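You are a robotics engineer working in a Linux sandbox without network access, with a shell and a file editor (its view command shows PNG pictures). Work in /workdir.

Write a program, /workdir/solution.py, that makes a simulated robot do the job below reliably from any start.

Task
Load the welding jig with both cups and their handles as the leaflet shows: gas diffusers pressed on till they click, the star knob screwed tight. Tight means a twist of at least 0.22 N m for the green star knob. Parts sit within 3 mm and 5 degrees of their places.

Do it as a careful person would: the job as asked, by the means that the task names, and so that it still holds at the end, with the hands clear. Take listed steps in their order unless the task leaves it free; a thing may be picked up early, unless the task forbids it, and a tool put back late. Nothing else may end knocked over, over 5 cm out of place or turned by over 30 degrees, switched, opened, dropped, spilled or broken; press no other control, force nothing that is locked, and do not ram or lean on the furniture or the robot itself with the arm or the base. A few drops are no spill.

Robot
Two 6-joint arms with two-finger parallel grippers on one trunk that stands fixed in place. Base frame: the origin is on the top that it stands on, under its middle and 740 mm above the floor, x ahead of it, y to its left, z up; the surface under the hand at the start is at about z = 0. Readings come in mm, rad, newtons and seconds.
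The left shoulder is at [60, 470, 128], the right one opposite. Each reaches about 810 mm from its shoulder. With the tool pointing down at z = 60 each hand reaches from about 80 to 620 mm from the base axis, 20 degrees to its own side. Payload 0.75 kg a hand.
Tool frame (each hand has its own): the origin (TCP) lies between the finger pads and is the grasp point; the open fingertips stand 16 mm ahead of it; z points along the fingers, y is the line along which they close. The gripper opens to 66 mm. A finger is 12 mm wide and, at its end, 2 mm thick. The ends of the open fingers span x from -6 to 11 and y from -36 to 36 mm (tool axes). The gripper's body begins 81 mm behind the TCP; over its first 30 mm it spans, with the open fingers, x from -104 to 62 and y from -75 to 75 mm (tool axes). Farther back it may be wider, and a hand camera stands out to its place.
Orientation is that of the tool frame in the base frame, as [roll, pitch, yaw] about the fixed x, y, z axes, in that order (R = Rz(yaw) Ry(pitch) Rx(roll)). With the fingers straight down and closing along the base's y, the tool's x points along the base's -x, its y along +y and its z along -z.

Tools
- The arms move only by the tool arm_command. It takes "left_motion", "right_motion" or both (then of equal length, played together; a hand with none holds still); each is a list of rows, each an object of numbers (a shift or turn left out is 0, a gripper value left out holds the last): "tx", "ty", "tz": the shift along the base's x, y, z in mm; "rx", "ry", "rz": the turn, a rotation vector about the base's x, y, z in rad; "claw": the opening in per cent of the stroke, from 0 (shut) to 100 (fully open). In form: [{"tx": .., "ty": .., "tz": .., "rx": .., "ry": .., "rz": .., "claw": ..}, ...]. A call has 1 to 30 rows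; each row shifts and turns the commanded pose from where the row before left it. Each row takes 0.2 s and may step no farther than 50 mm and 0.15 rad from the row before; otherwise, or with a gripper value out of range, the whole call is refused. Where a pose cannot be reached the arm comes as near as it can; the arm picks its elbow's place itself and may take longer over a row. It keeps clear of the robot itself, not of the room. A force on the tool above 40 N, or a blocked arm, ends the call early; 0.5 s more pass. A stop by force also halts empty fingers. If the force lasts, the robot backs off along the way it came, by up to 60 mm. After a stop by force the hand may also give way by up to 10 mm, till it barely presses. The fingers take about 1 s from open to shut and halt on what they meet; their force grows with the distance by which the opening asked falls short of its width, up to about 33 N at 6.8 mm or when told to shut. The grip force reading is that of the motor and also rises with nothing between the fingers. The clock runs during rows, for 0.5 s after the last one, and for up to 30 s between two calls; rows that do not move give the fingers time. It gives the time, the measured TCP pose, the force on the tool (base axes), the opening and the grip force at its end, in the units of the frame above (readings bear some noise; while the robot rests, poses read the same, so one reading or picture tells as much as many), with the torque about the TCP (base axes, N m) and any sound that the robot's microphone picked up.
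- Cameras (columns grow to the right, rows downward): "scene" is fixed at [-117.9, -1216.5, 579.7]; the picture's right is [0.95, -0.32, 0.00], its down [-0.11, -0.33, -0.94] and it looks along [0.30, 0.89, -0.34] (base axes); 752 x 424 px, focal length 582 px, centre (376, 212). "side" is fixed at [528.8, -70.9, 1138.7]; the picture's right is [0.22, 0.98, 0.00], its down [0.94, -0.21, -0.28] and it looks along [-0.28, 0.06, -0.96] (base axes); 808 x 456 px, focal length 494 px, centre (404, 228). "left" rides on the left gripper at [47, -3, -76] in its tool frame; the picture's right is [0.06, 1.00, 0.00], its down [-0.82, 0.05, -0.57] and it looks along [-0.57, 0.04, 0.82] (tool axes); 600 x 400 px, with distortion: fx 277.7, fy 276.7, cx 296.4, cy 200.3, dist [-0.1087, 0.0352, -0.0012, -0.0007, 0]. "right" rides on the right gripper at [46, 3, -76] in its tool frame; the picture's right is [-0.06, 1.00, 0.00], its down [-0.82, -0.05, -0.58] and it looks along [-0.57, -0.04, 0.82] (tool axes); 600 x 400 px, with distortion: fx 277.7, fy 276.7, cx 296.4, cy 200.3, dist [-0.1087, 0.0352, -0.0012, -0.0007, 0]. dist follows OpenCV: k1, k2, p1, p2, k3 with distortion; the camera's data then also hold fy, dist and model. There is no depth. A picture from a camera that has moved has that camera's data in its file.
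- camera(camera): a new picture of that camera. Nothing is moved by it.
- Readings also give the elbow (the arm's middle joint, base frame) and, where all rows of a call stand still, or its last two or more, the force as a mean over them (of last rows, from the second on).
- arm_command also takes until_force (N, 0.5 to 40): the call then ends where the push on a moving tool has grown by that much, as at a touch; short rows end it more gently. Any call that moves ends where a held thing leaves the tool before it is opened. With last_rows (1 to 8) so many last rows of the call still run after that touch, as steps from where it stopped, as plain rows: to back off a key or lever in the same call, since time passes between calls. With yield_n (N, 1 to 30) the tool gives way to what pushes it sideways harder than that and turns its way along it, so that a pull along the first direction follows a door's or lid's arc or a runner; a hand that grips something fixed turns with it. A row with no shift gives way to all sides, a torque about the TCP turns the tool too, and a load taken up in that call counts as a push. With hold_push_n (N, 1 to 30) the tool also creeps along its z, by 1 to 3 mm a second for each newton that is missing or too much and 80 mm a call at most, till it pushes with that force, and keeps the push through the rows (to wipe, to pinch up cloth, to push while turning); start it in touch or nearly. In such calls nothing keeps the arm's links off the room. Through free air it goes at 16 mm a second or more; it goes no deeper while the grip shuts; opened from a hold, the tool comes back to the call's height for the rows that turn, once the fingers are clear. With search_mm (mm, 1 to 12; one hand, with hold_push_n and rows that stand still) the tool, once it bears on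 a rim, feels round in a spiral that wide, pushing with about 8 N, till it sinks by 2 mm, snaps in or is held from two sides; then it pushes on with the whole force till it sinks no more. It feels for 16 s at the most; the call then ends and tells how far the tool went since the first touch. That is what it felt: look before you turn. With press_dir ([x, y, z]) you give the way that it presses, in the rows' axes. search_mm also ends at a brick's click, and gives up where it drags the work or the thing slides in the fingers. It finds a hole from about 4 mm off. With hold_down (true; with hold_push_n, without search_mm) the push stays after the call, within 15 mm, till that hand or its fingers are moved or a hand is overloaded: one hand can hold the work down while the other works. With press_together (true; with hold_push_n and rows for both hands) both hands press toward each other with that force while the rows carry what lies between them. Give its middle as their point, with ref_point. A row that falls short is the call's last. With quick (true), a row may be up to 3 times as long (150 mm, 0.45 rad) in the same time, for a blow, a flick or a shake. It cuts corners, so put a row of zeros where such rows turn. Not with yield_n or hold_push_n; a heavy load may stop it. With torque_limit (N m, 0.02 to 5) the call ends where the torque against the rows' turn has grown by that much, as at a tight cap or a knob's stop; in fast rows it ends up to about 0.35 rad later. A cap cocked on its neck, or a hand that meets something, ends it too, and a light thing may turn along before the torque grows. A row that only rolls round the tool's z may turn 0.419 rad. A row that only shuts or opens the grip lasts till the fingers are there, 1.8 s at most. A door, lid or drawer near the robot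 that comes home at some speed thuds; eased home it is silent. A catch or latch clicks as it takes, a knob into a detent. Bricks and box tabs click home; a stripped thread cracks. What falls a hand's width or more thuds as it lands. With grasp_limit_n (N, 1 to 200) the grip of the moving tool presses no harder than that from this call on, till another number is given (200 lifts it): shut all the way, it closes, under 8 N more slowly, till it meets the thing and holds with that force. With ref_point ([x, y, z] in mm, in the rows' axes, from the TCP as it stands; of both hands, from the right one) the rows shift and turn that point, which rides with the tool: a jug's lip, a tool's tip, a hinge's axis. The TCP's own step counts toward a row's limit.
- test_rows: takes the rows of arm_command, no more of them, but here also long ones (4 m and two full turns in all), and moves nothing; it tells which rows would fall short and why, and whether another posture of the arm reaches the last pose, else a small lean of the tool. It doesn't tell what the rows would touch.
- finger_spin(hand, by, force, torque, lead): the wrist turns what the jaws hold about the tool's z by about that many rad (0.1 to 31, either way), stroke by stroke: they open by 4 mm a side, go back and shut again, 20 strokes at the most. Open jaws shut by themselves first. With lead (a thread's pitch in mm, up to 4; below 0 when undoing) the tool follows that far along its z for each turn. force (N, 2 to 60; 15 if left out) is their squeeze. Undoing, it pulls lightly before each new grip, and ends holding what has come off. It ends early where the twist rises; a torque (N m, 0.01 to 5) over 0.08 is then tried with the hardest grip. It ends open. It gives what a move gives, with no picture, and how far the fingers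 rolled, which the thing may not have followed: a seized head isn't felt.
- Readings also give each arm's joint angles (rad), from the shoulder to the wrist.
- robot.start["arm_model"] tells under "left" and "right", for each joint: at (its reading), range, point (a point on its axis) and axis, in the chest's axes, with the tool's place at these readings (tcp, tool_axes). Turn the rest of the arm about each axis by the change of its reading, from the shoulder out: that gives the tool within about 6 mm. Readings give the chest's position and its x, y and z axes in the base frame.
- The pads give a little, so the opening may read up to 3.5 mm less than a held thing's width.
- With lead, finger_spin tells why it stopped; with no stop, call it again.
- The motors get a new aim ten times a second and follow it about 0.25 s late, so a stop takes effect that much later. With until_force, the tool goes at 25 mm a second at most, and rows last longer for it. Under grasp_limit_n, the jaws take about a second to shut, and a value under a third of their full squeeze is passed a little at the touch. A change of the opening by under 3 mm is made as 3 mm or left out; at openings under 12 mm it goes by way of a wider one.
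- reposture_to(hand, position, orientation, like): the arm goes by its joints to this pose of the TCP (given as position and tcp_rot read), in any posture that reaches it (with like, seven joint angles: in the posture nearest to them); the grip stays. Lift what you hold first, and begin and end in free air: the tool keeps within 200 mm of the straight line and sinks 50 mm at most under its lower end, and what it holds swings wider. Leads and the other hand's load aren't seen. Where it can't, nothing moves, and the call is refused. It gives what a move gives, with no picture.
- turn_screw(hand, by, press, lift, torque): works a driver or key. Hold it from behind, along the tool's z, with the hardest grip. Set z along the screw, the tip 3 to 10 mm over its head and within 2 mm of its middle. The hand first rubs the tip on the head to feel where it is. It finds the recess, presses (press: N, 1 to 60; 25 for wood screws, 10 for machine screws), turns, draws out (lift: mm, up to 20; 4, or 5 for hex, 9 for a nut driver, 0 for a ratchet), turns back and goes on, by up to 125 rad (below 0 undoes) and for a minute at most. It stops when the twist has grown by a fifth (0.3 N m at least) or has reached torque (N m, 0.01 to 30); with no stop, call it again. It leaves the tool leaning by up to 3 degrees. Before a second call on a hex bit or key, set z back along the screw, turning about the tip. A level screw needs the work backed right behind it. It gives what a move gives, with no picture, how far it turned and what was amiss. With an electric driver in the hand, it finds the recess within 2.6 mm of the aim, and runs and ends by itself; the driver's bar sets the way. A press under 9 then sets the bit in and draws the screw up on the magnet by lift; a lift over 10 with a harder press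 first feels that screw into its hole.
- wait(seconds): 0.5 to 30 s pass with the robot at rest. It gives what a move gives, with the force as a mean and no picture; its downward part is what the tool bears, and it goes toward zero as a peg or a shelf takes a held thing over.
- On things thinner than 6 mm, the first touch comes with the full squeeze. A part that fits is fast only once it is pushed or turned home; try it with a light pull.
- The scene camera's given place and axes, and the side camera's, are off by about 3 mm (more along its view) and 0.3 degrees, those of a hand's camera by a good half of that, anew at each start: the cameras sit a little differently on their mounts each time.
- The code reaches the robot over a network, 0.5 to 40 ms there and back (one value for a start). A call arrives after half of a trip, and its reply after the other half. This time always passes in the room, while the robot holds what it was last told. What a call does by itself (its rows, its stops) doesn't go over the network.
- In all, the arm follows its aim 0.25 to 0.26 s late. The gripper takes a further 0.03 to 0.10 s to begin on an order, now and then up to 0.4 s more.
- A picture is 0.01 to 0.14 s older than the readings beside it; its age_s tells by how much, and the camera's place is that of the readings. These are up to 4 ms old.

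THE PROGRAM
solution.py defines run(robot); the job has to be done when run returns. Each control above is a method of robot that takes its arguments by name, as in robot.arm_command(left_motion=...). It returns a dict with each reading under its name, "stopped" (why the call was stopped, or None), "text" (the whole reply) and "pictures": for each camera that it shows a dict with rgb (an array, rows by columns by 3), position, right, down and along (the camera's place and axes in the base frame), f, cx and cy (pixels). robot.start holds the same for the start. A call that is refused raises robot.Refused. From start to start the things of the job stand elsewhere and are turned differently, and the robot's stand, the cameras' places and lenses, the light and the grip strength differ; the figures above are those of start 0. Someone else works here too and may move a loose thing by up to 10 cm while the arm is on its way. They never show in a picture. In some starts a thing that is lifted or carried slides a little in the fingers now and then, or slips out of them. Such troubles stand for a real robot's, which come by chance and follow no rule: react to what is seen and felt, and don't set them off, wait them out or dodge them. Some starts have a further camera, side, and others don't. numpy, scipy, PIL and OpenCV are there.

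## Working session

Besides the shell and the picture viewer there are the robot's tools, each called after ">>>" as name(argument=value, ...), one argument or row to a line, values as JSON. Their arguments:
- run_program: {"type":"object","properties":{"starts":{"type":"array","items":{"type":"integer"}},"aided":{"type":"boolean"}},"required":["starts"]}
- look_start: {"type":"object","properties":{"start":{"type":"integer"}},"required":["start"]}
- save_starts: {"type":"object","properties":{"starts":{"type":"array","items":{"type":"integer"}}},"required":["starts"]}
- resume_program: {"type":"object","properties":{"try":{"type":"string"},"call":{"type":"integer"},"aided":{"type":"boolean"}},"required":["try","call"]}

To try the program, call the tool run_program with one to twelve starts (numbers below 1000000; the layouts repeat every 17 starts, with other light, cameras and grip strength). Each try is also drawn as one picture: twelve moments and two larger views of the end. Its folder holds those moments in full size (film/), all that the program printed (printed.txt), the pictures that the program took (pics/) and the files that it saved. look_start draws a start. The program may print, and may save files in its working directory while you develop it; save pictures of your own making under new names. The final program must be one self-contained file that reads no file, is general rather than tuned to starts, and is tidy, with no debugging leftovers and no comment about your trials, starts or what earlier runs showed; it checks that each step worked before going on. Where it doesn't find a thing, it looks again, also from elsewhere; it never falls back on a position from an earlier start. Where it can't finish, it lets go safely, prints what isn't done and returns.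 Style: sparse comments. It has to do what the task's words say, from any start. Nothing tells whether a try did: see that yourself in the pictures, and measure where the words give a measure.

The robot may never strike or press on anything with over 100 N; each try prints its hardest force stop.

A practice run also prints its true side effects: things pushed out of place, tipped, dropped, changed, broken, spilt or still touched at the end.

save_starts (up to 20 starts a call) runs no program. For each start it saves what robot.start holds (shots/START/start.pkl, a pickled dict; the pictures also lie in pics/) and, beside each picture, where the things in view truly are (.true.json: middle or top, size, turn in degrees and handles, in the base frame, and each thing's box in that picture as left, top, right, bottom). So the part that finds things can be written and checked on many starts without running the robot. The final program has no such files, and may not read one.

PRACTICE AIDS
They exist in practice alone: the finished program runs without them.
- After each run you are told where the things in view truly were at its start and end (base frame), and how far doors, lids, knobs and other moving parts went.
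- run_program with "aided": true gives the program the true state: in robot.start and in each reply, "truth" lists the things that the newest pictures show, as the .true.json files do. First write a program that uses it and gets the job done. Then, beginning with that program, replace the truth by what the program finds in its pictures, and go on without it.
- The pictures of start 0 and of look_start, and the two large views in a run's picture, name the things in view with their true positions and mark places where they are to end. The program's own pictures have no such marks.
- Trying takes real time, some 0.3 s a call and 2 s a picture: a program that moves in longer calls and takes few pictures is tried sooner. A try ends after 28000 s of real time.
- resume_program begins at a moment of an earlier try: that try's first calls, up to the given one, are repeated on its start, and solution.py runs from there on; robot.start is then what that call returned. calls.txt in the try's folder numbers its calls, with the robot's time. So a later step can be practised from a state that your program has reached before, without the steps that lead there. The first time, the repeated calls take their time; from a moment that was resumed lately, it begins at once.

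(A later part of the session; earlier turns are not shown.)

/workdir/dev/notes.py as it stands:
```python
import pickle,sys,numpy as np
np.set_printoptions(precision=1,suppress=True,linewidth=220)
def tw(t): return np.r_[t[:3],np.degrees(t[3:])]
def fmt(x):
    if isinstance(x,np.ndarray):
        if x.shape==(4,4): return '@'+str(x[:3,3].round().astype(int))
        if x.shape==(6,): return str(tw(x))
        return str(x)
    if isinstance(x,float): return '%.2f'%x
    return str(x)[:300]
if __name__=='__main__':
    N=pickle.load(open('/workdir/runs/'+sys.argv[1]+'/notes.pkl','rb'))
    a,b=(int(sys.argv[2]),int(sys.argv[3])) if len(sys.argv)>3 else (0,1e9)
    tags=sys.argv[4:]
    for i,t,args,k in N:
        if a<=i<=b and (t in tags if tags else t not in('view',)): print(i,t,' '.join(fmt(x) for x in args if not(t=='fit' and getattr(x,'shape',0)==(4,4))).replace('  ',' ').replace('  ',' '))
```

>>> run_program(
  starts=[79,80,81,82,83,84,85,86],
)

```text
start 79: the program ran to its end; ended at 782 s after 606 calls; force stops 0; side effects: none; picture: runs/040_start79/film.png
truly, at the start (base frame, mm): copper nest middle [197.0, 379.0, 9.0], turned 58.0 degrees; blue handle block middle [430.0, 62.0, 23.0], turned -119.0 degrees; small steel cup middle [170.0, 121.0, 31.0], turned 62.0 degrees; small cup handle middle [329.0, 223.0, 6.0], turned 77.0 degrees; red pressure disc middle [274.0, 111.0, 16.0], turned -40.0 degrees; copper nest middle [425.0, -223.0, 9.0], turned 99.0 degrees; blue handle block middle [337.0, -307.0, 23.0], turned -19.0 degrees; small steel cup middle [200.0, -473.0, 31.0], turned 53.0 degrees; small cup handle middle [246.0, -372.0, 6.0], turned -76.0 degrees; red pressure disc middle [507.0, -344.0, 16.0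], turned 0.0 degrees; grey clamp bar middle [399.0, -56.0, 6.0], turned -125.0 degrees; brass collar middle [360.0, 50.0, 6.0], turned -32.0 degrees; gas diffuser middle [355.0, 140.0, 27.0], turned 48.0 degrees; gas diffuser middle [233.0, -548.0, 27.0], turned -122.0 degrees; green star knob middle [391.0, -455.0, 12.0], turned -178.0 degrees; leaflet middle [591.0, -78.0, 133.0], turned -91.0 degrees
truly, at the end (base frame, mm): copper nest middle [260.0, -40.0, 25.0], turned 147.0 degrees; blue handle block middle [260.0, 6.0, 39.0], turned 90.0 degrees; small steel cup middle [260.0, -40.0, 57.0], turned 48.0 degrees; small cup handle middle [260.0, -1.0, 60.0], turned 92.0 degrees; red pressure disc middle [260.0, -40.0, 98.0], turned -54.0 degrees; copper nest middle [260.0, -160.0, 25.0], turned -6.0 degrees; blue handle block middle [259.0, -205.0, 39.0], turned -89.0 degrees; small steel cup middle [260.0, -160.0, 57.0], turned 143.0 degrees; small cup handle middle [259.0, -198.0, 60.0], turned -91.0 degrees; red pressure disc middle [260.0, -160.0, 98.0], turned 149.0 degrees; grey clamp bar middle [260.0, -100.0, 104.0], turned -90.0 degrees; brass collar middle [260.0, -100.0, 116.0], turned 28.0 degrees; gas diffuser middle [303.0, 0.0, 48.0], turned -72.0 degrees; gas diffuser middle [303.0, -200.0, 48.0], turned -107.0 degrees; green star knob middle [260.0, -100.0, 134.0], turned -152.0 degrees; espresso mug middle [615.0, 473.0, 31.0], turned 110.0 degrees
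All parts are seated.
The star knob is tight.

start 80: the program ran to its end; ended at 773 s after 680 calls; force stops 0; side effects: none; picture: runs/040_start80/film.png
truly, at the start (base frame, mm): copper nest middle [305.0, 166.0, 9.0], turned 31.0 degrees; blue handle block middle [333.0, 316.0, 23.0], turned 121.0 degrees; small steel cup middle [188.0, 262.0, 31.0], turned 125.0 degrees; small cup handle middle [504.0, 188.0, 6.0], turned 114.0 degrees; red pressure disc middle [178.0, 390.0, 16.0], turned 112.0 degrees; copper nest middle [464.0, -365.0, 9.0], turned -45.0 degrees; blue handle block middle [259.0, -362.0, 23.0], turned -59.0 degrees; small steel cup middle [198.0, -487.0, 31.0], turned -30.0 degrees; small cup handle middle [345.0, -366.0, 6.0], turned -83.0 degrees; red pressure disc middle [105.0, -218.0, 16.0], turned 169.0 degrees; grey clamp bar middle [411.0, -137.0, 6.0], turned -115.0 degrees; brass collar middle [102.0, 57.0, 6.0], turned 144.0 degrees; gas diffuser middle [614.0, 226.0, 27.0], turned -74.0 degrees; gas diffuser middle [393.0, -401.0, 27.0], turned 164.0 degrees; green star knob middle [257.0, -287.0, 12.0], turned 124.0 degrees
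truly, at the end (base frame, mm): copper nest middle [260.0, 10.0, 25.0], turned 121.0 degrees; blue handle block middle [260.0, 56.0, 39.0], turned 90.0 degrees; small steel cup middle [260.0, 10.0, 57.0], turned 97.0 degrees; small cup handle middle [260.0, 48.0, 60.0], turned 92.0 degrees; red pressure disc middle [260.0, 10.0, 98.0], turned -173.0 degrees; copper nest middle [260.0, -110.0, 25.0], turned -90.0 degrees; blue handle block middle [260.0, -155.0, 39.0], turned -89.0 degrees; small steel cup middle [260.0, -110.0, 57.0], turned 59.0 degrees; small cup handle middle [260.0, -148.0, 60.0], turned -89.0 degrees; red pressure disc middle [260.0, -110.0, 98.0], turned 154.0 degrees; grey clamp bar middle [261.0, -50.0, 104.0], turned -90.0 degrees; brass collar middle [260.0, -50.0, 116.0], turned 144.0 degrees; gas diffuser middle [303.0, 50.0, 48.0], turned 121.0 degrees; gas diffuser middle [303.0, -150.0, 48.0], turned 132.0 degrees; green star knob middle [260.0, -50.0, 134.0], turned 100.0 degrees; espresso mug middle [615.0, 523.0, 31.0], turned 110.0 degrees
All parts are seated.
The star knob is tight.

start 81: the program ran to its end; ended at 883 s after 634 calls; force stops 0; side effects: none; picture: runs/040_start81/film.png
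truly, at the start (base frame, mm): copper nest middle [367.0, 250.0, 9.0], turned -49.0 degrees; blue handle block middle [520.0, 169.0, 23.0], turned 179.0 degrees; small steel cup middle [321.0, 93.0, 31.0], turned -24.0 degrees; small cup handle middle [330.0, 173.0, 6.0], turned 72.0 degrees; red pressure disc middle [202.0, 133.0, 16.0], turned -75.0 degrees; copper nest middle [423.0, -198.0, 9.0], turned -75.0 degrees; blue handle block middle [225.0, -524.0, 23.0], turned 86.0 degrees; small steel cup middle [427.0, -326.0, 31.0], turned 175.0 degrees; small cup handle middle [405.0, -411.0, 6.0], turned -91.0 degrees; red pressure disc middle [390.0, -517.0, 16.0], turned -14.0 degrees; grey clamp bar middle [489.0, 48.0, 6.0], turned -91.0 degrees; brass collar middle [436.0, 36.0, 6.0], turned 40.0 degrees; gas diffuser middle [116.0, 257.0, 27.0], turned 80.0 degrees; gas diffuser middle [209.0, -609.0, 27.0], turned -45.0 degrees; green star knob middle [508.0, -410.0, 12.0], turned 51.0 degrees; leaflet middle [650.0, -245.0, 133.0], turned -90.0 degrees
truly, at the end (base frame, mm): copper nest middle [310.0, -90.0, 25.0], turned 146.0 degrees; blue handle block middle [310.0, -44.0, 39.0], turned 88.0 degrees; small steel cup middle [310.0, -90.0, 57.0], turned 66.0 degrees; small cup handle middle [310.0, -52.0, 60.0], turned 88.0 degrees; red pressure disc middle [310.0, -210.0, 98.0], turned -105.0 degrees; copper nest middle [310.0, -210.0, 25.0], turned -148.0 degrees; blue handle block middle [310.0, -255.0, 39.0], turned -90.0 degrees; small steel cup middle [310.0, -210.0, 57.0], turned -109.0 degrees; small cup handle middle [310.0, -249.0, 60.0], turned -91.0 degrees; red pressure disc middle [310.0, -90.0, 98.0], turned 61.0 degrees; grey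 clamp bar middle [311.0, -149.0, 104.0], turned 90.0 degrees; brass collar middle [310.0, -150.0, 116.0], turned 41.0 degrees; gas diffuser middle [353.0, -50.0, 48.0], turned -130.0 degrees; gas diffuser middle [353.0, -250.0, 48.0], turned -14.0 degrees; green star knob middle [310.0, -150.0, 134.0], turned -13.0 degrees
All parts are seated.
The star knob is tight.

start 82: the program ran to its end; ended at 851 s after 646 calls; force stops 0; side effects: none; picture: runs/040_start82/film.png
truly, at the start (base frame, mm): copper nest middle [201.0, 298.0, 9.0], turned -13.0 degrees; blue handle block middle [307.0, 446.0, 23.0], turned -67.0 degrees; small steel cup middle [403.0, 341.0, 31.0], turned -99.0 degrees; small cup handle middle [307.0, 348.0, 6.0], turned 59.0 degrees; red pressure disc middle [226.0, 398.0, 16.0], turned -146.0 degrees; copper nest middle [146.0, -179.0, 9.0], turned -171.0 degrees; blue handle block middle [105.0, -353.0, 23.0], turned 92.0 degrees; small steel cup middle [403.0, -228.0, 31.0], turned 20.0 degrees; small cup handle middle [270.0, -290.0, 6.0], turned -99.0 degrees; red pressure disc middle [254.0, -198.0, 16.0], turned -43.0 degrees; grey clamp bar middle [360.0, 120.0, 6.0], turned -100.0 degrees; brass collar middle [97.0, 116.0, 6.0], turned 30.0 degrees; gas diffuser middle [210.0, 466.0, 27.0], turned -78.0 degrees; gas diffuser middle [450.0, -378.0, 27.0], turned -65.0 degrees; green star knob middle [352.0, -89.0, 12.0], turned 160.0 degrees; espresso mug middle [573.0, 407.0, 31.0], turned -75.0 degrees
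truly, at the end (base frame, mm): copper nest middle [210.0, 110.0, 25.0], turned 77.0 degrees; blue handle block middle [210.0, 155.0, 39.0], turned 89.0 degrees; small steel cup middle [210.0, 109.0, 57.0], turned -174.0 degrees; small cup handle middle [209.0, 148.0, 60.0], turned 91.0 degrees; red pressure disc middle [210.0, 110.0, 98.0], turned 170.0 degrees; copper nest middle [210.0, -10.0, 25.0], turned 69.0 degrees; blue handle block middle [210.0, -56.0, 39.0], turned -91.0 degrees; small steel cup middle [210.0, -10.0, 57.0], turned 81.0 degrees; small cup handle middle [210.0, -49.0, 60.0], turned -88.0 degrees; red pressure disc middle [210.0, -11.0, 98.0], turned -28.0 degrees; grey clamp bar middle [210.0, 49.0, 104.0], turned -90.0 degrees; brass collar middle [210.0, 50.0, 116.0], turned 90.0 degrees; gas diffuser middle [253.0, 150.0, 48.0], turned -64.0 degrees; gas diffuser middle [253.0, -50.0, 48.0], turned -94.0 degrees; green star knob middle [210.0, 50.0, 134.0], turned 46.0 degrees; espresso mug middle [573.0, 407.0, 31.0], turned -75.0 degrees
All parts are seated.
The star knob is tight.

start 83: the program ran to its end; ended at 1950 s after 1081 calls; force stops 0; side effects: none; picture: runs/040_start83/film.png
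truly, at the start (base frame, mm): copper nest middle [533.0, 388.0, 9.0], turned -44.0 degrees; blue handle block middle [330.0, 323.0, 23.0], turned -122.0 degrees; small steel cup middle [212.0, 574.0, 31.0], turned 117.0 degrees; small cup handle middle [390.0, 317.0, 6.0], turned 65.0 degrees; red pressure disc middle [79.0, 277.0, 16.0], turned 167.0 degrees; copper nest middle [108.0, -257.0, 9.0], turned -106.0 degrees; blue handle block middle [217.0, -278.0, 23.0], turned -169.0 degrees; small steel cup middle [95.0, -127.0, 31.0], turned 80.0 degrees; small cup handle middle [354.0, -179.0, 6.0], turned -106.0 degrees; red pressure disc middle [520.0, -307.0, 16.0], turned 133.0 degrees; grey clamp bar middle [364.0, -64.0, 6.0], turned -97.0 degrees; brass collar middle [365.0, 78.0, 6.0], turned -38.0 degrees; gas diffuser middle [171.0, 361.0, 27.0], turned 109.0 degrees; gas diffuser middle [173.0, -57.0, 27.0], turned -46.0 degrees; green star knob middle [491.0, -210.0, 12.0], turned 12.0 degrees; leaflet middle [574.0, 75.0, 133.0], turned -90.0 degrees
truly, at the end (base frame, mm): copper nest middle [260.0, 160.0, 25.0], turned -2.0 degrees; blue handle block middle [355.0, 426.0, 23.0], turned 1.0 degrees; small steel cup middle [212.0, 574.0, 31.0], turned 117.0 degrees; small cup handle middle [395.0, 315.0, 6.0], turned 68.0 degrees; red pressure disc middle [79.0, 277.0, 16.0], turned 167.0 degrees; copper nest middle [260.0, 40.0, 25.0], turned 134.0 degrees; blue handle block middle [260.0, -5.0, 39.0], turned -90.0 degrees; small steel cup middle [95.0, -127.0, 31.0], turned 80.0 degrees; small cup handle middle [354.0, -179.0, 6.0], turned -106.0 degrees; red pressure disc middle [520.0, -307.0, 16.0], turned 133.0 degrees; grey clamp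 bar middle [364.0, -64.0, 6.0], turned -97.0 degrees; brass collar middle [365.0, 78.0, 6.0], turned -38.0 degrees; gas diffuser middle [171.0, 361.0, 27.0], turned 109.0 degrees; gas diffuser middle [173.0, -57.0, 27.0], turned -46.0 degrees; green star knob middle [491.0, -210.0, 12.0], turned 12.0 degrees; espresso mug middle [623.0, 457.0, 31.0], turned -75.0 degrees
the copper nest does not go onto its seat
the copper nest does not go onto its seat
the copper nest does not go onto its seat
the copper nest does not go onto its seat
the blue handle block does not go onto its seat
the blue handle block does not go onto its seat
the blue handle block does not go onto its seat
the blue handle block does not go onto its seat
the blue handle block does not go onto its seat
the blue handle block does not go onto its seat
the blue handle block does not go onto its seat
the blue handle block does not go onto its seat
the blue handle block does not go onto its seat
the blue handle block does not go onto its seat
the blue handle block does not go onto its seat
the blue handle block does not go onto its seat
the blue handle block does not go onto its seat
the blue handle block does not go onto its seat
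the blue handle block does not go onto its seat
the blue handle block does not go onto its seat
Stopped: the blue handle block would not be seated
Not seated: 1 x blue handle block, 2 x gas diffuser, 2 x steel cup, 2 x cup handle, 2 x red pressure disc, 1 x grey clamp bar, 1 x brass collar, 1 x green star knob
The star knob is not tight.

start 84: the program ran to its end; ended at 869 s after 707 calls; force stops 0; side effects: none; picture: runs/040_start84/film.png
truly, at the start (base frame, mm): copper nest middle [234.0, 257.0, 9.0], turned 7.0 degrees; blue handle block middle [18.0, 206.0, 23.0], turned -138.0 degrees; small steel cup middle [137.0, 250.0, 31.0], turned -88.0 degrees; small cup handle middle [311.0, 251.0, 6.0], turned 104.0 degrees; red pressure disc middle [271.0, 454.0, 16.0], turned 75.0 degrees; copper nest middle [153.0, -139.0, 9.0], turned -58.0 degrees; blue handle block middle [355.0, -353.0, 23.0], turned -113.0 degrees; small steel cup middle [29.0, -248.0, 31.0], turned 173.0 degrees; small cup handle middle [308.0, -188.0, 6.0], turned -136.0 degrees; red pressure disc middle [490.0, -365.0, 16.0], turned -106.0 degrees; grey clamp bar middle [341.0, 71.0, 6.0], turned 135.0 degrees; brass collar middle [367.0, 206.0, 6.0], turned -176.0 degrees; gas diffuser middle [190.0, 386.0, 27.0], turned -26.0 degrees; gas diffuser middle [373.0, -100.0, 27.0], turned 48.0 degrees; green star knob middle [321.0, -56.0, 12.0], turned -11.0 degrees; leaflet middle [550.0, -66.0, 133.0], turned -81.0 degrees
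truly, at the end (base frame, mm): copper nest middle [210.0, 110.0, 25.0], turned 81.0 degrees; blue handle block middle [210.0, 155.0, 39.0], turned 89.0 degrees; small steel cup middle [211.0, 110.0, 57.0], turned -103.0 degrees; small cup handle middle [210.0, 149.0, 60.0], turned 90.0 degrees; red pressure disc middle [211.0, 110.0, 98.0], turned 16.0 degrees; copper nest middle [210.0, -10.0, 25.0], turned -178.0 degrees; blue handle block middle [210.0, -55.0, 39.0], turned -90.0 degrees; small steel cup middle [210.0, -10.0, 57.0], turned 172.0 degrees; small cup handle middle [210.0, -48.0, 60.0], turned -91.0 degrees; red pressure disc middle [210.0, -10.0, 98.0], turned -46.0 degrees; grey clamp bar middle [210.0, 51.0, 104.0], turned 90.0 degrees; brass collar middle [210.0, 50.0, 116.0], turned 153.0 degrees; gas diffuser middle [253.0, 150.0, 48.0], turned 20.0 degrees; gas diffuser middle [253.0, -50.0, 48.0], turned -5.0 degrees; green star knob middle [210.0, 50.0, 134.0], turned -153.0 degrees; espresso mug middle [573.0, 407.0, 31.0], turned -75.0 degrees
the copper nest does not lie where it did
the gas diffuser has slid in the fingers
the gas diffuser has slid in the fingers
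All parts are seated.
The star knob is tight.

start 85: the program ran to its end; ended at 812 s after 545 calls; force stops 0; side effects: none; picture: runs/040_start85/film.png
truly, at the start (base frame, mm): copper nest middle [162.0, 162.0, 9.0], turned 32.0 degrees; blue handle block middle [462.0, 143.0, 23.0], turned 159.0 degrees; small steel cup middle [285.0, 236.0, 31.0], turned 16.0 degrees; small cup handle middle [392.0, 301.0, 6.0], turned 47.0 degrees; red pressure disc middle [478.0, 314.0, 16.0], turned -73.0 degrees; copper nest middle [361.0, -269.0, 9.0], turned 174.0 degrees; blue handle block middle [357.0, -357.0, 23.0], turned -50.0 degrees; small steel cup middle [288.0, -368.0, 31.0], turned 104.0 degrees; small cup handle middle [462.0, -286.0, 6.0], turned -111.0 degrees; red pressure disc middle [498.0, -354.0, 16.0], turned 99.0 degrees; grey clamp bar middle [447.0, 11.0, 6.0], turned -135.0 degrees; brass collar middle [264.0, 147.0, 6.0], turned -109.0 degrees; gas diffuser middle [215.0, 385.0, 27.0], turned -49.0 degrees; gas diffuser middle [169.0, -290.0, 27.0], turned -10.0 degrees; green star knob middle [439.0, -176.0, 12.0], turned 177.0 degrees; leaflet middle [653.0, -69.0, 133.0], turned -88.0 degrees
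truly, at the end (base frame, mm): copper nest middle [310.0, 10.0, 25.0], turned 136.0 degrees; blue handle block middle [310.0, 56.0, 39.0], turned 90.0 degrees; small steel cup middle [310.0, 10.0, 57.0], turned -29.0 degrees; small cup handle middle [310.0, -148.0, 60.0], turned -93.0 degrees; red pressure disc middle [310.0, 10.0, 98.0], turned -118.0 degrees; copper nest middle [310.0, -110.0, 25.0], turned 102.0 degrees; blue handle block middle [310.0, -155.0, 39.0], turned -91.0 degrees; small steel cup middle [310.0, -109.0, 57.0], turned 166.0 degrees; small cup handle middle [310.0, 49.0, 60.0], turned 92.0 degrees; red pressure disc middle [310.0, -110.0, 98.0], turned 144.0 degrees; grey clamp bar middle [309.0, -51.0, 104.0], turned -90.0 degrees; brass collar middle [310.0, -50.0, 116.0], turned -108.0 degrees; gas diffuser middle [353.0, 50.0, 48.0], turned -19.0 degrees; gas diffuser middle [353.0, -150.0, 48.0], turned -85.0 degrees; green star knob middle [310.0, -50.0, 134.0], turned 150.0 degrees
All parts are seated.
The star knob is tight.

start 86: the program ran to its end; ended at 823 s after 545 calls; force stops 0; side effects: none; picture: runs/040_start86/film.png
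truly, at the start (base frame, mm): copper nest middle [459.0, -107.0, 9.0], turned 170.0 degrees; blue handle block middle [466.0, 53.0, 23.0], turned 176.0 degrees; small steel cup middle [440.0, 259.0, 31.0], turned 15.0 degrees; small cup handle middle [326.0, 258.0, 6.0], turned 52.0 degrees; red pressure disc middle [356.0, 177.0, 16.0], turned 76.0 degrees; copper nest middle [494.0, -577.0, 9.0], turned -57.0 degrees; blue handle block middle [432.0, -183.0, 23.0], turned 11.0 degrees; small steel cup middle [568.0, -371.0, 31.0], turned 14.0 degrees; small cup handle middle [409.0, -328.0, 6.0], turned -123.0 degrees; red pressure disc middle [494.0, -454.0, 16.0], turned -77.0 degrees; grey clamp bar middle [186.0, -318.0, 6.0], turned -144.0 degrees; brass collar middle [265.0, 215.0, 6.0], turned -30.0 degrees; gas diffuser middle [280.0, 93.0, 27.0], turned 0.0 degrees; gas diffuser middle [411.0, -473.0, 27.0], turned 173.0 degrees; green star knob middle [231.0, -427.0, 12.0], turned 100.0 degrees; leaflet middle [638.0, -91.0, 133.0], turned -97.0 degrees
truly, at the end (base frame, mm): copper nest middle [310.0, -40.0, 25.0], turned 14.0 degrees; blue handle block middle [310.0, 6.0, 39.0], turned 89.0 degrees; small steel cup middle [310.0, -39.0, 57.0], turned 135.0 degrees; small cup handle middle [309.0, -1.0, 60.0], turned 89.0 degrees; red pressure disc middle [310.0, -40.0, 98.0], turned 77.0 degrees; copper nest middle [310.0, -160.0, 25.0], turned -87.0 degrees; blue handle block middle [310.0, -206.0, 39.0], turned -89.0 degrees; small steel cup middle [311.0, -160.0, 57.0], turned -150.0 degrees; small cup handle middle [310.0, -199.0, 60.0], turned -91.0 degrees; red pressure disc middle [311.0, -160.0, 98.0], turned -32.0 degrees; grey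 clamp bar middle [310.0, -99.0, 104.0], turned -90.0 degrees; brass collar middle [310.0, -100.0, 116.0], turned -15.0 degrees; gas diffuser middle [353.0, 0.0, 48.0], turned 61.0 degrees; gas diffuser middle [353.0, -200.0, 48.0], turned 158.0 degrees; green star knob middle [310.0, -100.0, 134.0], turned 60.0 degrees
the right arm stopped: stopped in row 5 (right hand): the held thing left the tool; the commanded pose is now the measured one
the red pressure disc does not lie where it did
All parts are seated.
The star knob is tight.
```

```bash
cd /workdir; export OMP_NUM_THREADS=1; wc -l src/*.py; ls runs | tail -20; cd dev; python3 notes.py 040_start83 0 200 jig over sink | head -80
```

```text
   93 src/a_geom.py
  131 src/b_shapes.py
  183 src/c_parts.py
  207 src/d_vision.py
   37 src/e_kin.py
  314 src/f_arm.py
  228 src/g_bench.py
  188 src/h_plan.py
  532 src/i_job.py
 1913 total
037_start51
038_start52
038_start53
038_start54
038_start55
038_start56
038_start57
038_start58
038_start59
038_start60
039_start61
039_start72
040_start79
040_start80
040_start81
040_start82
040_start83
040_start84
040_start85
040_start86
6 jig left 0.78 575.76 [22.2 17.4 -3.1 2.3 -1.8 2.1]
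8 jig left 0.77 521.64 [ 1.8 2.8 1.1 0.3 -0. -0.2]
10 jig left 0.78 637.62 [ 0.6 0.2 -0.4 0.4 -0.2 -0.2]
12 jig left 0.65 537.03 [-0.2 0.5 -0.1 -0.1 0. -0.1]
14 jig left 0.56 544.31 [ 0.3 1.4 0.8 -0.1 0. -0.2]
17 jig right 0.88 432.89 [ 7.9 -12.2 -0.1 -1.7 -0.4 -0.9]
19 jig right 0.93 703.37 [ 2.5 -0.3 -0.5 -0.2 0.5 -0.1]
21 jig right 0.94 427.02 [-0.1 0.2 0. -0.1 -0. 0. ]
23 jig right 0.90 871.51 [-0.2 0. -0.6 -0.1 0.1 -0.1]
25 jig right 0.91 764.58 [ 1. 0.3 1.2 -0.1 0.1 -0. ]
28 jig left 0.12 83.52 [-0.6 1.1 -0.1 0. -0. 0. ]
30 jig left 0.00 0.00 [-0. -0. 0. 0. 0. -0.]
32 jig left 0.72 343.15 [-5.3 4.5 0.7 -0. 0. 0.1]
34 jig left 0.80 440.28 [ 4.8 5.4 0.6 -0.1 -0.2 0. ]
36 jig left 0.93 303.70 [-1.1 0.5 -0.1 0.2 -0.2 0.1]
38 jig left 0.25 624.76 [-0.1 0.2 -0.2 -0. -0. -0. ]
40 jig left 0.32 361.55 [ 0.1 0.3 -0.1 0. 0.1 -0. ]
42 jig left 0.45 389.44 [-0.5 0.1 -0.3 0. -0.1 0.1]
44 jig left 0.64 539.33 [-1.2 -0.8 -0.5 0.2 -0. -0. ]
46 jig left 0.00 0.00 [ 0. -0. -0. 0. -0. 0.]
48 jig left 0.00 0.00 [ 0. 0. -0. 0. -0. 0.]
50 jig left 0.13 247.20 [-0.5 0. -0.1 0. -0. 0. ]
53 jig right 0.00 0.00 [-0. -0. 0. 0. -0. -0.]
55 jig right 0.00 0.00 [ 0. -0. 0. 0. 0. -0.]
57 jig right 0.88 201.93 [ 0.7 -0.1 1. 0.2 0.1 -0. ]
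59 jig right 0.87 395.43 [ 0. 0.1 0.4 -0.1 0.1 -0. ]
61 jig right 0.97 41.33 [ 0.1 0.1 -0. -0. 0. -0. ]
63 jig right 0.89 275.74 [ 0. -0.3 0.1 0.1 0. 0. ]
65 jig right 0.88 417.62 [ 0.3 -0.1 0.1 0. 0.1 0.1]
67 jig right 0.88 250.74 [ 0.2 0.3 0.1 -0. 0.1 -0.1]
69 jig right 0.93 353.27 [ 0.3 0.2 0. 0. 0.1 -0.1]
71 jig right 0.00 0.00 [-0. -0. -0. 0. 0. 0.]
73 jig right 0.00 0.00 [ 0. -0. -0. -0. 0. -0.]
75 jig right 0.00 0.00 [-0. -0. 0. 0. -0. 0.]
79 jig left 0.00 0.00 [-0. 0. -0. 0. -0. -0.]
81 jig left 0.00 0.00 [-0. -0. 0. -0. 0. -0.]
85 jig left 0.00 0.00 [-0. 0. -0. 0. -0. -0.]
87 jig left 0.65 423.64 [-2.7 -0.7 -0.7 0.1 0.2 -0.2]
89 jig left 0.65 484.27 [-2.7 -0.7 -0.8 0.2 0.3 -0.2]
92 over [ 0.1 -0.1 11.4 0.1 -0.2 0.1]
93 sink 3.50 [ 0.2 -0.6 8. -0.4 -0.1 0. ]
94 sink 3.50 [ 1.6 -2.2 8. -0.7 -0.4 0.1]
95 sink 3.50 [ 2. -2.6 8. -0.7 -0.6 -0. ]
98 jig left 0.54 531.19 [-2.6 -0.6 -0.7 0.2 0.2 -0.2]
99 over [-0.2 0. 12. -0.2 -0. 0.1]
100 sink 3.50 [ 0.2 -0.4 8.3 -0.4 -0.3 0.1]
101 sink 3.50 [ 1.5 -2. 8.3 -0.6 -0.4 -0.1]
102 sink 3.50 [ 1.6 -2. 8.2 -0.7 -0.6 0.2]
105 jig left 0.58 541.82 [-2.7 -0.9 -0.7 0.1 0.2 -0.2]
108 over [-0.4 0.5 11.9 -0. 0.1 -0. ]
109 sink 3.50 [ 0.6 -0.4 8.2 -0.1 -0.2 0.1]
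110 sink 3.50 [ 1.3 -1.6 8.1 -0.5 -0.4 0.1]
111 sink 3.50 [ 1.9 -1.9 8.2 -0.6 -0.6 0.2]
115 jig left 0.00 0.00 [-0. -0. -0. 0. -0. 0.]
123 jig left 0.00 0.00 [-0. -0. 0. 0. -0. -0.]
125 jig left 0.00 0.00 [ 0. 0. 0. 0. -0. 0.]
129 jig left 0.00 0.00 [ 0. -0. 0. -0. -0. -0.]
131 jig left 0.63 456.68 [-2.6 -0.4 -0.8 0.1 0.2 -0.2]
133 jig left 0.66 480.03 [-2.8 -0.5 -0.7 0.1 0.3 -0.2]
134 over [ 0.1 0. 12.4 -0. 0. 0.2]
135 sink 3.50 [ 0.9 -0.9 8.3 -0.2 -0.2 0. ]
136 sink 3.50 [ 1.1 -1.3 8.3 -0.4 -0.4 -0. ]
137 sink 3.50 [ 1.5 -1.7 8.1 -0.3 -0.3 -0.2]
140 jig left 0.64 496.38 [-2.7 -0.8 -0.9 0.2 0.3 -0.2]
142 over [ 0.1 0.5 12.5 0.2 -0.3 -0.1]
143 sink 3.50 [ 1. -0.1 7.8 -0.3 -0. 0. ]
144 sink 3.50 [ 2. -1.4 8. -0.4 -0.3 -0.1]
145 sink 3.50 [ 3. -2.4 8.1 -0.7 -0.3 0. ]
148 jig left 0.63 508.19 [-2.4 -0.7 -0.7 0.2 0.2 -0.2]
150 over [ 0.4 0.2 11.7 0.1 0. 0.1]
151 sink 3.50 [ 0.6 -0.8 8.2 -0.5 -0. -0. ]
152 sink 3.50 [ 0.9 -1.7 8.1 -0.5 -0.3 -0.1]
153 sink 3.50 [ 1. -1.7 8.1 -0.6 -0.4 0. ]
157 jig left 0.00 0.00 [ 0. 0. 0. -0. -0. -0.]
165 jig left 0.00 0.00 [ 0. 0. -0. -0. -0. -0.]
167 jig left 0.00 0.00 [ 0. 0. 0. 0. 0. -0.]
172 jig left 0.00 0.00 [ 0. 0. 0. 0. 0. -0.]
174 jig left 0.63 461.11 [-2.4 -0.4 -0.9 0.1 0.2 -0.1]
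176 jig left 0.63 514.95 [-2.9 -0.7 -0.8 0.1 0.3 -0.2]
178 over [ 0.4 -0.3 12.1 -0.1 -0.1 0. ]
```

```bash
cd /workdir; cat src/a_geom.py src/b_shapes.py src/c_parts.py
```

```text
"""Loads cup jig 417: nests, blocks, diffusers, cups, handles, discs, bar, collar, star knob.

The arms' readings are only roughly true, so every grasp and every fit is steered by the hand
camera: edge models of the jig and of the parts give their poses relative to the hand.
Lengths are in mm, angles in rad; a pose is a 4 x 4 matrix.
"""
import collections
import contextlib
import functools
import itertools

import cv2
import numpy as np
from scipy.spatial import ConvexHull, cKDTree
from scipy.spatial.transform import Rotation

norm = np.linalg.norm
inv = np.linalg.inv
UP = np.array([0.0, 0.0, 1.0])


# ---------------------------------------------------------------- poses

def shift(x=0.0, y=0.0, z=0.0):
    T = np.eye(4)
    T[:3, 3] = x, y, z
    return T


def turn(x=0.0, y=0.0, z=0.0):
    T = np.eye(4)
    T[:3, :3] = cv2.Rodrigues(np.array([x, y, z], float))[0]
    return T


def from_twist(t):
    return shift(*t[:3]) @ turn(*t[3:6])


def rotvec(T):
    return Rotation.from_matrix(T[:3, :3]).as_rotvec()


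def to_twist(T):
    return np.r_[T[:3, 3], rotvec(T)]


def gap(A, B):
    """Shift and turn, in the outer axes, that take pose A to pose B."""
    return np.r_[B[:3, 3] - A[:3, 3], rotvec(B[:3, :3] @ A[:3, :3].T)]


def moved(A, step):
    B = turn(*step[3:]) @ A
    B[:3, 3] = A[:3, 3] + step[:3]
    return B


def between(A, B, step):
    """Poses along the straight way from A to B, ending with B."""
    way = gap(A, B)
    count = int(max(norm(way[:3]) / step, norm(way[3:]) / 0.12)) + 1
    return [moved(A, way * k / count) for k in range(1, count + 1)]


def respread(T, spread):
    """A spread of twists given in frame T, as it shows in the frame that T is given in."""
    return np.array([to_twist(T @ from_twist(0.01 * s) @ inv(T)) for s in np.diag(spread)]).T * 100


def apply(T, P):
    return np.asarray(P) @ T[:3, :3].T + T[:3, 3]


def wrap(angle, period=2 * np.pi):
    return (angle + period / 2) % period - period / 2


def yaw_of(T):
    return np.arctan2(T[1, 0], T[0, 0])


def tilt_of(T):
    return np.arccos(np.clip(T[2, 2], -1, 1))


def ramp(x, zero, one):
    return np.clip((x - zero) / (one - zero), 0, 1)


DOWN = turn(y=np.pi)


# ---------------------------------------------------------------- shapes

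BEVEL = 0.2


class Solid:
    """A convex body, with points sampled along its edges."""

    def __init__(self, corners, tone=None, spacing=1.5):
        hull = ConvexHull(np.asarray(corners, float))
        self.corners, self.tone = hull.points[hull.vertices], tone
        self.planes = np.unique(hull.equations.round(5), axis=0)
        self.centre = (self.corners.min(0) + self.corners.max(0)) / 2
        self.radius = norm(self.corners - self.centre, axis=1).max()
        rows = []
        for face, k in np.argwhere(hull.neighbors > np.arange(len(hull.neighbors))[:, None]) if tone else ():
            n1, n2 = hull.equations[[face, hull.neighbors[face, k]], :3]
            if n1 @ n2 < 0.9999:
                a, b = hull.points[np.delete(hull.simplices[face], k)]
                length = norm(b - a)
                count = max(1, round(length / spacing))
                at = a + (np.arange(count)[:, None] + 0.5) / count * (b - a)
                rows.append(np.c_[at, np.tile(np.r_[(b - a) / length, n1, n2, length / count], (count, 1))])
        self.edges = np.vstack(rows) if rows else np.zeros((0, 13))
        self.sharp = (self.edges[:, 6:9] * self.edges[:, 9:12]).sum(1) < 0.5

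    def edges_from(self, eye):
        """The silhouette and the creases that face the eye, as rows of point, tangent, outward direction, length."""
        e = self.edges
        ray = eye - e[:, :3]
        ray /= norm(ray, axis=1)[:, None]
        a, b = (ray * e[:, 6:9]).sum(1), (ray * e[:, 9:12]).sum(1)
        out = np.cross(e[:, 3:6], ray)
        out *= (np.sign((out * (e[:, 6:9] + e[:, 9:12])).sum(1) + 1e-9) / (norm(out, axis=1) + 1e-9))[:, None]
        rows = np.c_[e[:, :6], out, e[:, 12]]
        rows[self.sharp, :3] -= BEVEL / 2 * (e[self.sharp, 6:9] + e[self.sharp, 9:12])
        return rows[(a > 0) != (b > 0)], rows[(a > 0.12) & (b > 0.12) & self.sharp]

    def hides(self, eye, P, grow=0.0, far=1.0):
        """Which sight lines from eye to P (prolonged far times) pass through the body."""
        ray, to = P - eye, self.centre - eye
        near = to @ to - (ray @ to) ** 2 / (ray * ray).sum(1) < (self.radius + 2 * abs(grow)) ** 2
        if near.any():
            slope = ray[near] @ self.planes[:, :3].T + 1e-12
            t = (grow - self.planes[:, :3] @ eye - self.planes[:, 3]) / slope
            near[near] = np.where(slope < 0, t, 0).max(1, initial=0) < np.where(slope > 0, t, far).min(1, initial=far)
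        return near

    def distance(self, P):
        return (P @ self.planes[:, :3].T + self.planes[:, 3]).max(1)

    def skin(self, spacing):
        points = []
        for a, b, c in self.corners[ConvexHull(self.corners).simplices]:
            count = int(2 * max(norm(b - a), norm(c - a)) / spacing) + 1
            u, v = np.array(np.tril_indices(count + 1))[:, :, None] / count
            points.append(a + (1 - u) * (b - a) + v * (c - a))
        return np.vstack(points)


def box(x, y, z, tone=None, spacing=1.5):
    return Solid(list(itertools.product(x, y, z)), tone, spacing)


def circle(r, z, at=(0, 0), count=None, phase=0.0):
    a = phase + np.linspace(0, 2 * np.pi, count or int(np.clip(4 * r, 28, 72)), endpoint=False)
    return np.c_[at[0] + r * np.cos(a), at[1] + r * np.sin(a), np.full(len(a), z)]


def lathe(profile, tone=None, at=(0, 0), count=None, phase=0.0):
    count = count or len(circle(max(r for r, _ in profile), 0))
    return Solid(np.vstack([circle(r, z, at, count, phase) for r, z in profile]), tone)


def ring(r, z, tone, at=(0, 0)):
    """A level circular edge on a part's face, such as the mouth of a hole."""
    out = circle(1, 0, count=len(circle(r, 0)))
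    length = np.full(len(out), 2 * np.pi * r / len(out))
    return np.c_[circle(r, z, at), np.cross(UP, out), out, length], tone


def border(x, y, z, tone):
    """A level rectangular edge, sampled sparsely so that its length does not outweigh finer marks."""
    rows = []
    for k, (out, half) in enumerate([(x, y), (y, x)] * 2):
        R = turn(z=k * np.pi / 2)[:3, :3]
        rows += [np.r_[R @ (out, along, z), R[:, 1], R[:, 0], 1.2] for along in np.arange(2 - half, half - 1, 4)]
    return np.array(rows), tone


class Shape:
    def __init__(self, solids, marks=()):
        self.solids, self.marks = list(solids), list(marks)
        self.corners = np.vstack([s.corners for s in self.solids])
        for solid, other in itertools.permutations(self.solids, 2):
            e = solid.edges
            for way in (0.2, -0.2):
                solid.sharp &= other.distance(e[:, :3] + way * (e[:, 6:9] - e[:, 9:12])) > 0

    @functools.lru_cache(None)
    def skin(self, spacing=4.0):
        """Points all over the surface."""
        points = np.vstack([self.corners, *(s.skin(spacing) for s in self.solids)])
        return points[np.unique(np.round(points / spacing), axis=0, return_index=True)[1]]

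    def distance(self, P):
        return np.min([s.distance(P) for s in self.solids], axis=0)

    def hides(self, eye, P, grow=0.0, far=1.0):
        return np.any([s.hides(eye, P, grow, far) for s in self.solids], axis=0)

    def edges(self, eye):
        """The edges that show from eye, as (rows, tone) pairs."""
        found = [(np.zeros((0, 10)), "any")]
        for solid in self.solids:
            if solid.tone:
                e, creases = solid.edges_from(eye)
                for other in self.solids:
                    if other is not solid and len(e):
                        far = 9.0 if other.tone == solid.tone else 1.0
                        e = e[~other.hides(eye, e[:, :3] + 0.9 * e[:, 6:9] + 0.01 * (eye - e[:, :3]), far=far)]
                found.append((e, solid.tone))
                if norm(eye - solid.centre) < 210:
                    found.append((creases[~self.hides(eye, creases[:, :3], -0.5)], "any"))
        for e, tone in self.marks:
            if eye[2] > e[0, 2] + 10:
                blurred = tone == "ridge" and norm(eye - e[:, :3].mean(0)) > 230
                found.append((e[~self.hides(eye, e[:, :3] + 0.5 * UP)], "grey" if blurred else tone))
        return found


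# The jig's frame is the world frame: origin on the bench under the stud, the nipples at +x.
PLATE_TOP, STUD_TOP, HANDLE_SPAN = 16.0, 135.5, 38.4
STATION, BLOCK_AT, HANDLE_AT, NIPPLE = 60.0, 105.3, 98.7, (43.0, 100.0)
SIDES = (1, -1)


def jig_shape():
    def pin(r, bottom, top, at, tone="any"):
        return lathe([(r, bottom), (r, top - 1.1), (r - 1.1, top)], tone, at)

    z = PLATE_TOP
    solids = [box((-65, 65), (-145, 145), (0, z)), lathe([(7, z), (7, z + 8)]), pin(3.95, z + 9, STUD_TOP, (0, 0))]
    for s in SIDES:
        at = NIPPLE[0], s * NIPPLE[1]
        solids += [lathe([(9.1, z), (9.1, z + 4)], "brass", at, 6), pin(4, z + 4, z + 17, at, "brass"),
                   pin(6, z, z + 9, (0, s * STATION)), *(pin(3, z, z + 8.5, (7 * a, s * 111.5)) for a in SIDES)]
    screws = [ring(4.7, z + 0.1, "dark", (52 * a, 132 * b)) for a in SIDES for b in SIDES]
    return Shape(solids, [border(64.7, 144.7, z - 0.3, "plate"), *screws])


def block_shape():
    wall = (13, 24), (6.7, 24), (6.7, 42), (9, 45), (13, 45)
    back = (15, 24), (7, 24), (7, 45), (15, 45)
    return Shape([box((-15, 15), (-13, 13), (0, 24), "blue"),
                  Solid([(x, y, z) for y in (-6.7, 6.7) for x, z in back], "blue"),
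                  *(Solid([(x, s * y, z) for x in (-15, 15) for y, z in wall], "blue") for s in SIDES)])


def handle_shape():
    """The handle as it lies on the bench: its back at +x, its legs at +y and -y."""
    bend = [(5.5 + 8.2 * np.sin(a), 11 + 8.2 * np.cos(a), np.sin(a), np.cos(a)) for a in np.linspace(0, np.pi / 2, 4)]
    path = [(-13.7, HANDLE_SPAN / 2, 0, 1)] + bend
    path += [(x, -y, nx, -ny) for x, y, nx, ny in path[::-1]]
    sections = [[(x - d * nx, y - d * ny, z) for d in (0, 2.4) for z in (-0.15, 12.15)] for x, y, nx, ny in path]
    return Shape(Solid(a + b, "grey") for a, b in zip(sections, sections[1:]))


def knob_shape():
    lobe = [(r, s * w, z) for r, w in ((15.5, 5), (20.9, 2.65)) for s in SIDES for z in (10, 24)]
    return Shape([lathe([(8, 0), (8, 10)]), lathe([(16.5, 10), (16.5, 24)], "green"),
                  *(Solid(apply(turn(z=k * 2 * np.pi / 7), lobe), "green") for k in range(7))], [ring(4.2, 24, "dark")])


def leaflet_shape():
    """Its frame lies at the middle of the lower edge; the sheet leans back toward +x."""
    sheet = Solid([(x + d, y, z) for x, z in ((0, 1), (134, 265)) for d in (0, 1.5) for y in (-210, 210)], "plate", 6)
    return Shape([sheet, Solid([(x, y, z) for x, z in ((8, 0), (193, 0), (120, 220)) for y in (-200, 200)])])


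TIP, PAD, CAMERA = np.array([[3.4, 0, 15.7], [3.4, 0, 7.7], [47, 0, -76]])
STROKE = 66.0


def finger_shape(opening, tone=None):
    """Both fingers in the tool frame, from sections of depth, half width, inner and outer face."""
    sections = (0, 5, 0, 2.2), (30, 12.3, 1.2, 10.8), (56, 22, 2.3, 21), (97, 30, 4, 24)
    return Shape(Solid([(TIP[0] + a * w, s * (opening / 2 + y), TIP[2] - depth)
                        for depth, w, *faces in sections[k:k + 2] for y in faces for a in SIDES], None if k else tone)
                 for s in SIDES for k in range(3))


def finger_screen(opening):
    """What the fingers hide from the hand camera, with their round roots."""
    roots = [box((-5, 28), (s * opening / 2, s * (opening / 2 + 25)), (-85, -49)) for s in SIDES]
    return Shape(finger_shape(opening).solids + roots)


GRIPPER_BODY = [box((-25, 30), (-76, 76), (-130, -81)), box((25, 62), (-18, 18), (-105, -66)),
                Solid([(x, y, z) for y in (-26, 26) for x, z in
                       ((-25, -100), (-60, -81), (-80, -81), (-104, -105), (-104, -140), (-25, -150))]),
                box((-35, 35), (-35, 35), (-235, -130))]


@functools.lru_cache(None)
def hand_shape(opening):
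    return Shape(finger_shape(opening).solids + GRIPPER_BODY)


JIG, LEAFLET = jig_shape(), leaflet_shape()
PLATE, PINS = Shape(JIG.solids[:1]), Shape(JIG.solids[1:])
TRUNK = Shape([lathe([(48, 0), (48, 60)]), lathe([(36, 60), (30, 105)]),
               Solid(np.vstack([circle(22, 105), circle(22, 600, (-110, 0))]))])
MUG = Shape([lathe([(52, 0), (52, 62)])])
ARM_FOOT = Shape([lathe([(105, 0), (105, 12)]), lathe([(72, 12), (72, 78)]), lathe([(48, 78), (48, 175)])])


class Kind:
    """A sort of part.

    period: the turn that maps it onto itself (0 if round).
    holds: where the pads can pinch it, as (point, closing direction, width); the first one serves to seat it.
    touch, rest: its heights over the seat when it first meets its guide and when it is let go.
    detour: (shift, height) to pass a neighbour's rim on the way down.
    falls: the tilts (degrees about x and y) in which it can come to lie when dropped.
    mouths: its dark openings, as (middle, normal, way from the middle to the brighter surface beside it).
    """

    def __init__(self, name, shape, tone, period, holds, seats, touch, rest=0.0, detour=(0, 0), reversible=False,
                 falls=(), mouths=(), mass=0.1):
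        self.name, self.shape, self.tone, self.period, self.mouths, self.mass = name, shape, tone, period, mouths, mass
        self.holds, self.seats, self.touch, self.rest, self.detour = holds, seats, touch, rest, detour
        self.height = shape.corners[:, 2].max() + shape.corners[:, 2].min()
        self.radius = norm(shape.corners[:, :2], axis=1).max()
        self.stands = [turn(z=a) for a in np.arange(0, period or 0.1, min(0.27, 8 / self.radius))]
        self.falls = [turn(z=a) @ self.laid(tilt) for tilt in falls for a in np.arange(0, 6.28, np.pi / 12)]
        self.spins = [turn(z=a) for a in np.arange(0, 6.28, period or np.pi / 12)]
        if reversible:
            self.spins += [spin @ shift(z=self.height) @ turn(x=np.pi) for spin in self.spins]

    def laid(self, tilt):
        pose = turn(*np.radians(tilt)) @ shift(z=-self.height / 2)
        return shift(z=-apply(pose, self.shape.corners)[:, 2].min()) @ pose

    def tilt(self, pose):
        return min(tilt_of(pose), tilt_of(pose @ self.spins[-1]))

    def centre(self, pose):
        return apply(pose, UP * self.height / 2)

    def mirrors(self, pose):
        """A lying cup shows no edges to rely on, only its sheen."""
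        return self is CUP and self.tilt(pose) > 1

    def patches(self, pose, eye):
        """Corners (world frame) of the convex pieces that show in the part's tone."""
        if not self.mirrors(pose):
            own = [s.corners for s in self.shape.solids if s.tone == self.tone]
            return [apply(pose, P) for P in own or [e[:, :3] for e, _ in self.shape.marks]]
        foot, rim = (apply(pose, circle(r, z, count=36)) for r, z in ((24, 1), (25, 62)))
        normals, to_eye = (rim - rim.mean(0)) / 25, eye - (foot + rim) / 2
        to_eye /= norm(to_eye, axis=1)[:, None]
        facing = (normals * to_eye).sum(1)
        skyward = np.flatnonzero((facing > 0) & (2 * facing * normals[:, 2] - to_eye[:, 2] > -0.6))
        mouth = [rim] if (eye - rim[0]) @ pose[:3, 2] > 0 or not len(skyward) else []
        return mouth + [np.vstack([(ends[k] + ends[[k - 1, (k + 1) % 36]]) / 2 for ends in (foot, rim)]) for k in skyward]


class Part:
    def __init__(self, kind, pose, quality=1.0, distance=0.0):
        self.kind, self.pose, self.quality, self.distance = kind, pose, quality, distance
        self.seated = self.snapped = False
        self.in_hand = self.origin = None


def stations(z):
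    return [shift(0, s * STATION, z) for s in SIDES]


def outward(y, z):
    return [shift(0, s * y, z) @ turn(z=s * np.pi / 2) for s in SIDES]


def across(width, z, x=0.0, direction=np.pi / 2):
    return (x, 0, z), direction, width


NEST = Kind("copper nest", Shape([lathe([(29, 0), (29, 18)], "copper")]),
            "copper", 0, [across(58, 12)], stations(PLATE_TOP), 9, mass=0.28)
BLOCK = Kind("blue handle block", block_shape(), "blue", 2 * np.pi, [across(26, 16, 4.5), across(30, 16, 0, 0)],
             outward(BLOCK_AT, PLATE_TOP), 8.5, detour=(3, 18), falls=[(0, 90), (0, -90), (90, 0), (-90, 0), (0, 180)],
             mouths=[*(((x, 0, 45), (0, 0, 1), (0, 11, 0)) for x in (-11, 0)), ((-15, 0, 33), (-1, 0, 0), (0, 10, 0))])
DIFFUSER = Kind("gas diffuser", Shape([lathe([(8.9, 0), (8.9, 25)], "brass"),
                                       lathe([(7.85, 25), (7.85, 50), (6.3, 53)], "brass")]),
                "brass", 0, [across(18, 12.5)], [shift(NIPPLE[0], s * NIPPLE[1], 21) for s in SIDES], 12,
                falls=[(0, 90), (0, 180)], mouths=[((0, 0, 0), (0, 0, -1), (0, 7, 0))])
CUP = Kind("steel cup", Shape([lathe([(25, 0), (25, 62)])], [ring(24.6, 62, "ridge")]),
           "grey", 0, [across(50, 42)], stations(26), 8, falls=[(0, 90)])
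HANDLE = Kind("cup handle", handle_shape(), "grey", 2 * np.pi, [across(2, 12.7, 12.5, 0), across(38, 11.3, 1)],
              [T @ turn(x=np.pi / 2) @ shift(z=-6) for T in outward(HANDLE_AT, 59.5)], 20.5, 12, (5, 47.5), True,
              falls=[(0, 90), (0, -90), (90, 0)])
DISC = Kind("red pressure disc", Shape([lathe([(21, 0), (23, 6)]), lathe([(25, 6), (25, 16)], "red"),
                                        lathe([(7, 16), (7, 30.5), (5.5, 32)], "red")]),
            "red", 0, [across(14, 27.5)], stations(82), 6, falls=[(0, 90), (0, 141)])
BAR = Kind("grey clamp bar", Shape([box((-80, 80), (-13, 13), (0, 12), "grey")],
                                   [ring(r, 12, "any", (x, 0)) for r, x in ((7.7, -60), (4.7, 0), (7.7, 60))]),
           "grey", np.pi, [across(26, 11.3)], [shift(z=98) @ turn(z=np.pi / 2)], STUD_TOP - 98, reversible=True,
           mass=0.39)
COLLAR = Kind("brass collar", Shape([lathe([(11, 0), (11, 12)], "brass")], [ring(4.5, 12, "dark")]),
              "brass", 0, [across(22, 11.3)], [shift(z=110)], STUD_TOP - 110, reversible=True, falls=[(0, 90)])
KNOB = Kind("green star knob", knob_shape(), "green", 2 * np.pi / 7, [across(40, 20)], [shift(z=122)],
            STUD_TOP - 122, 7.3, falls=[(0, -40), (0, -90), (0, 180)])
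LEAFLET_ORDER = NEST, BLOCK, DIFFUSER, CUP, HANDLE, DISC, BAR, COLLAR, KNOB
SHOULDER, THREAD_PITCH, TIGHT = 26.5, 1.25, 0.42
```

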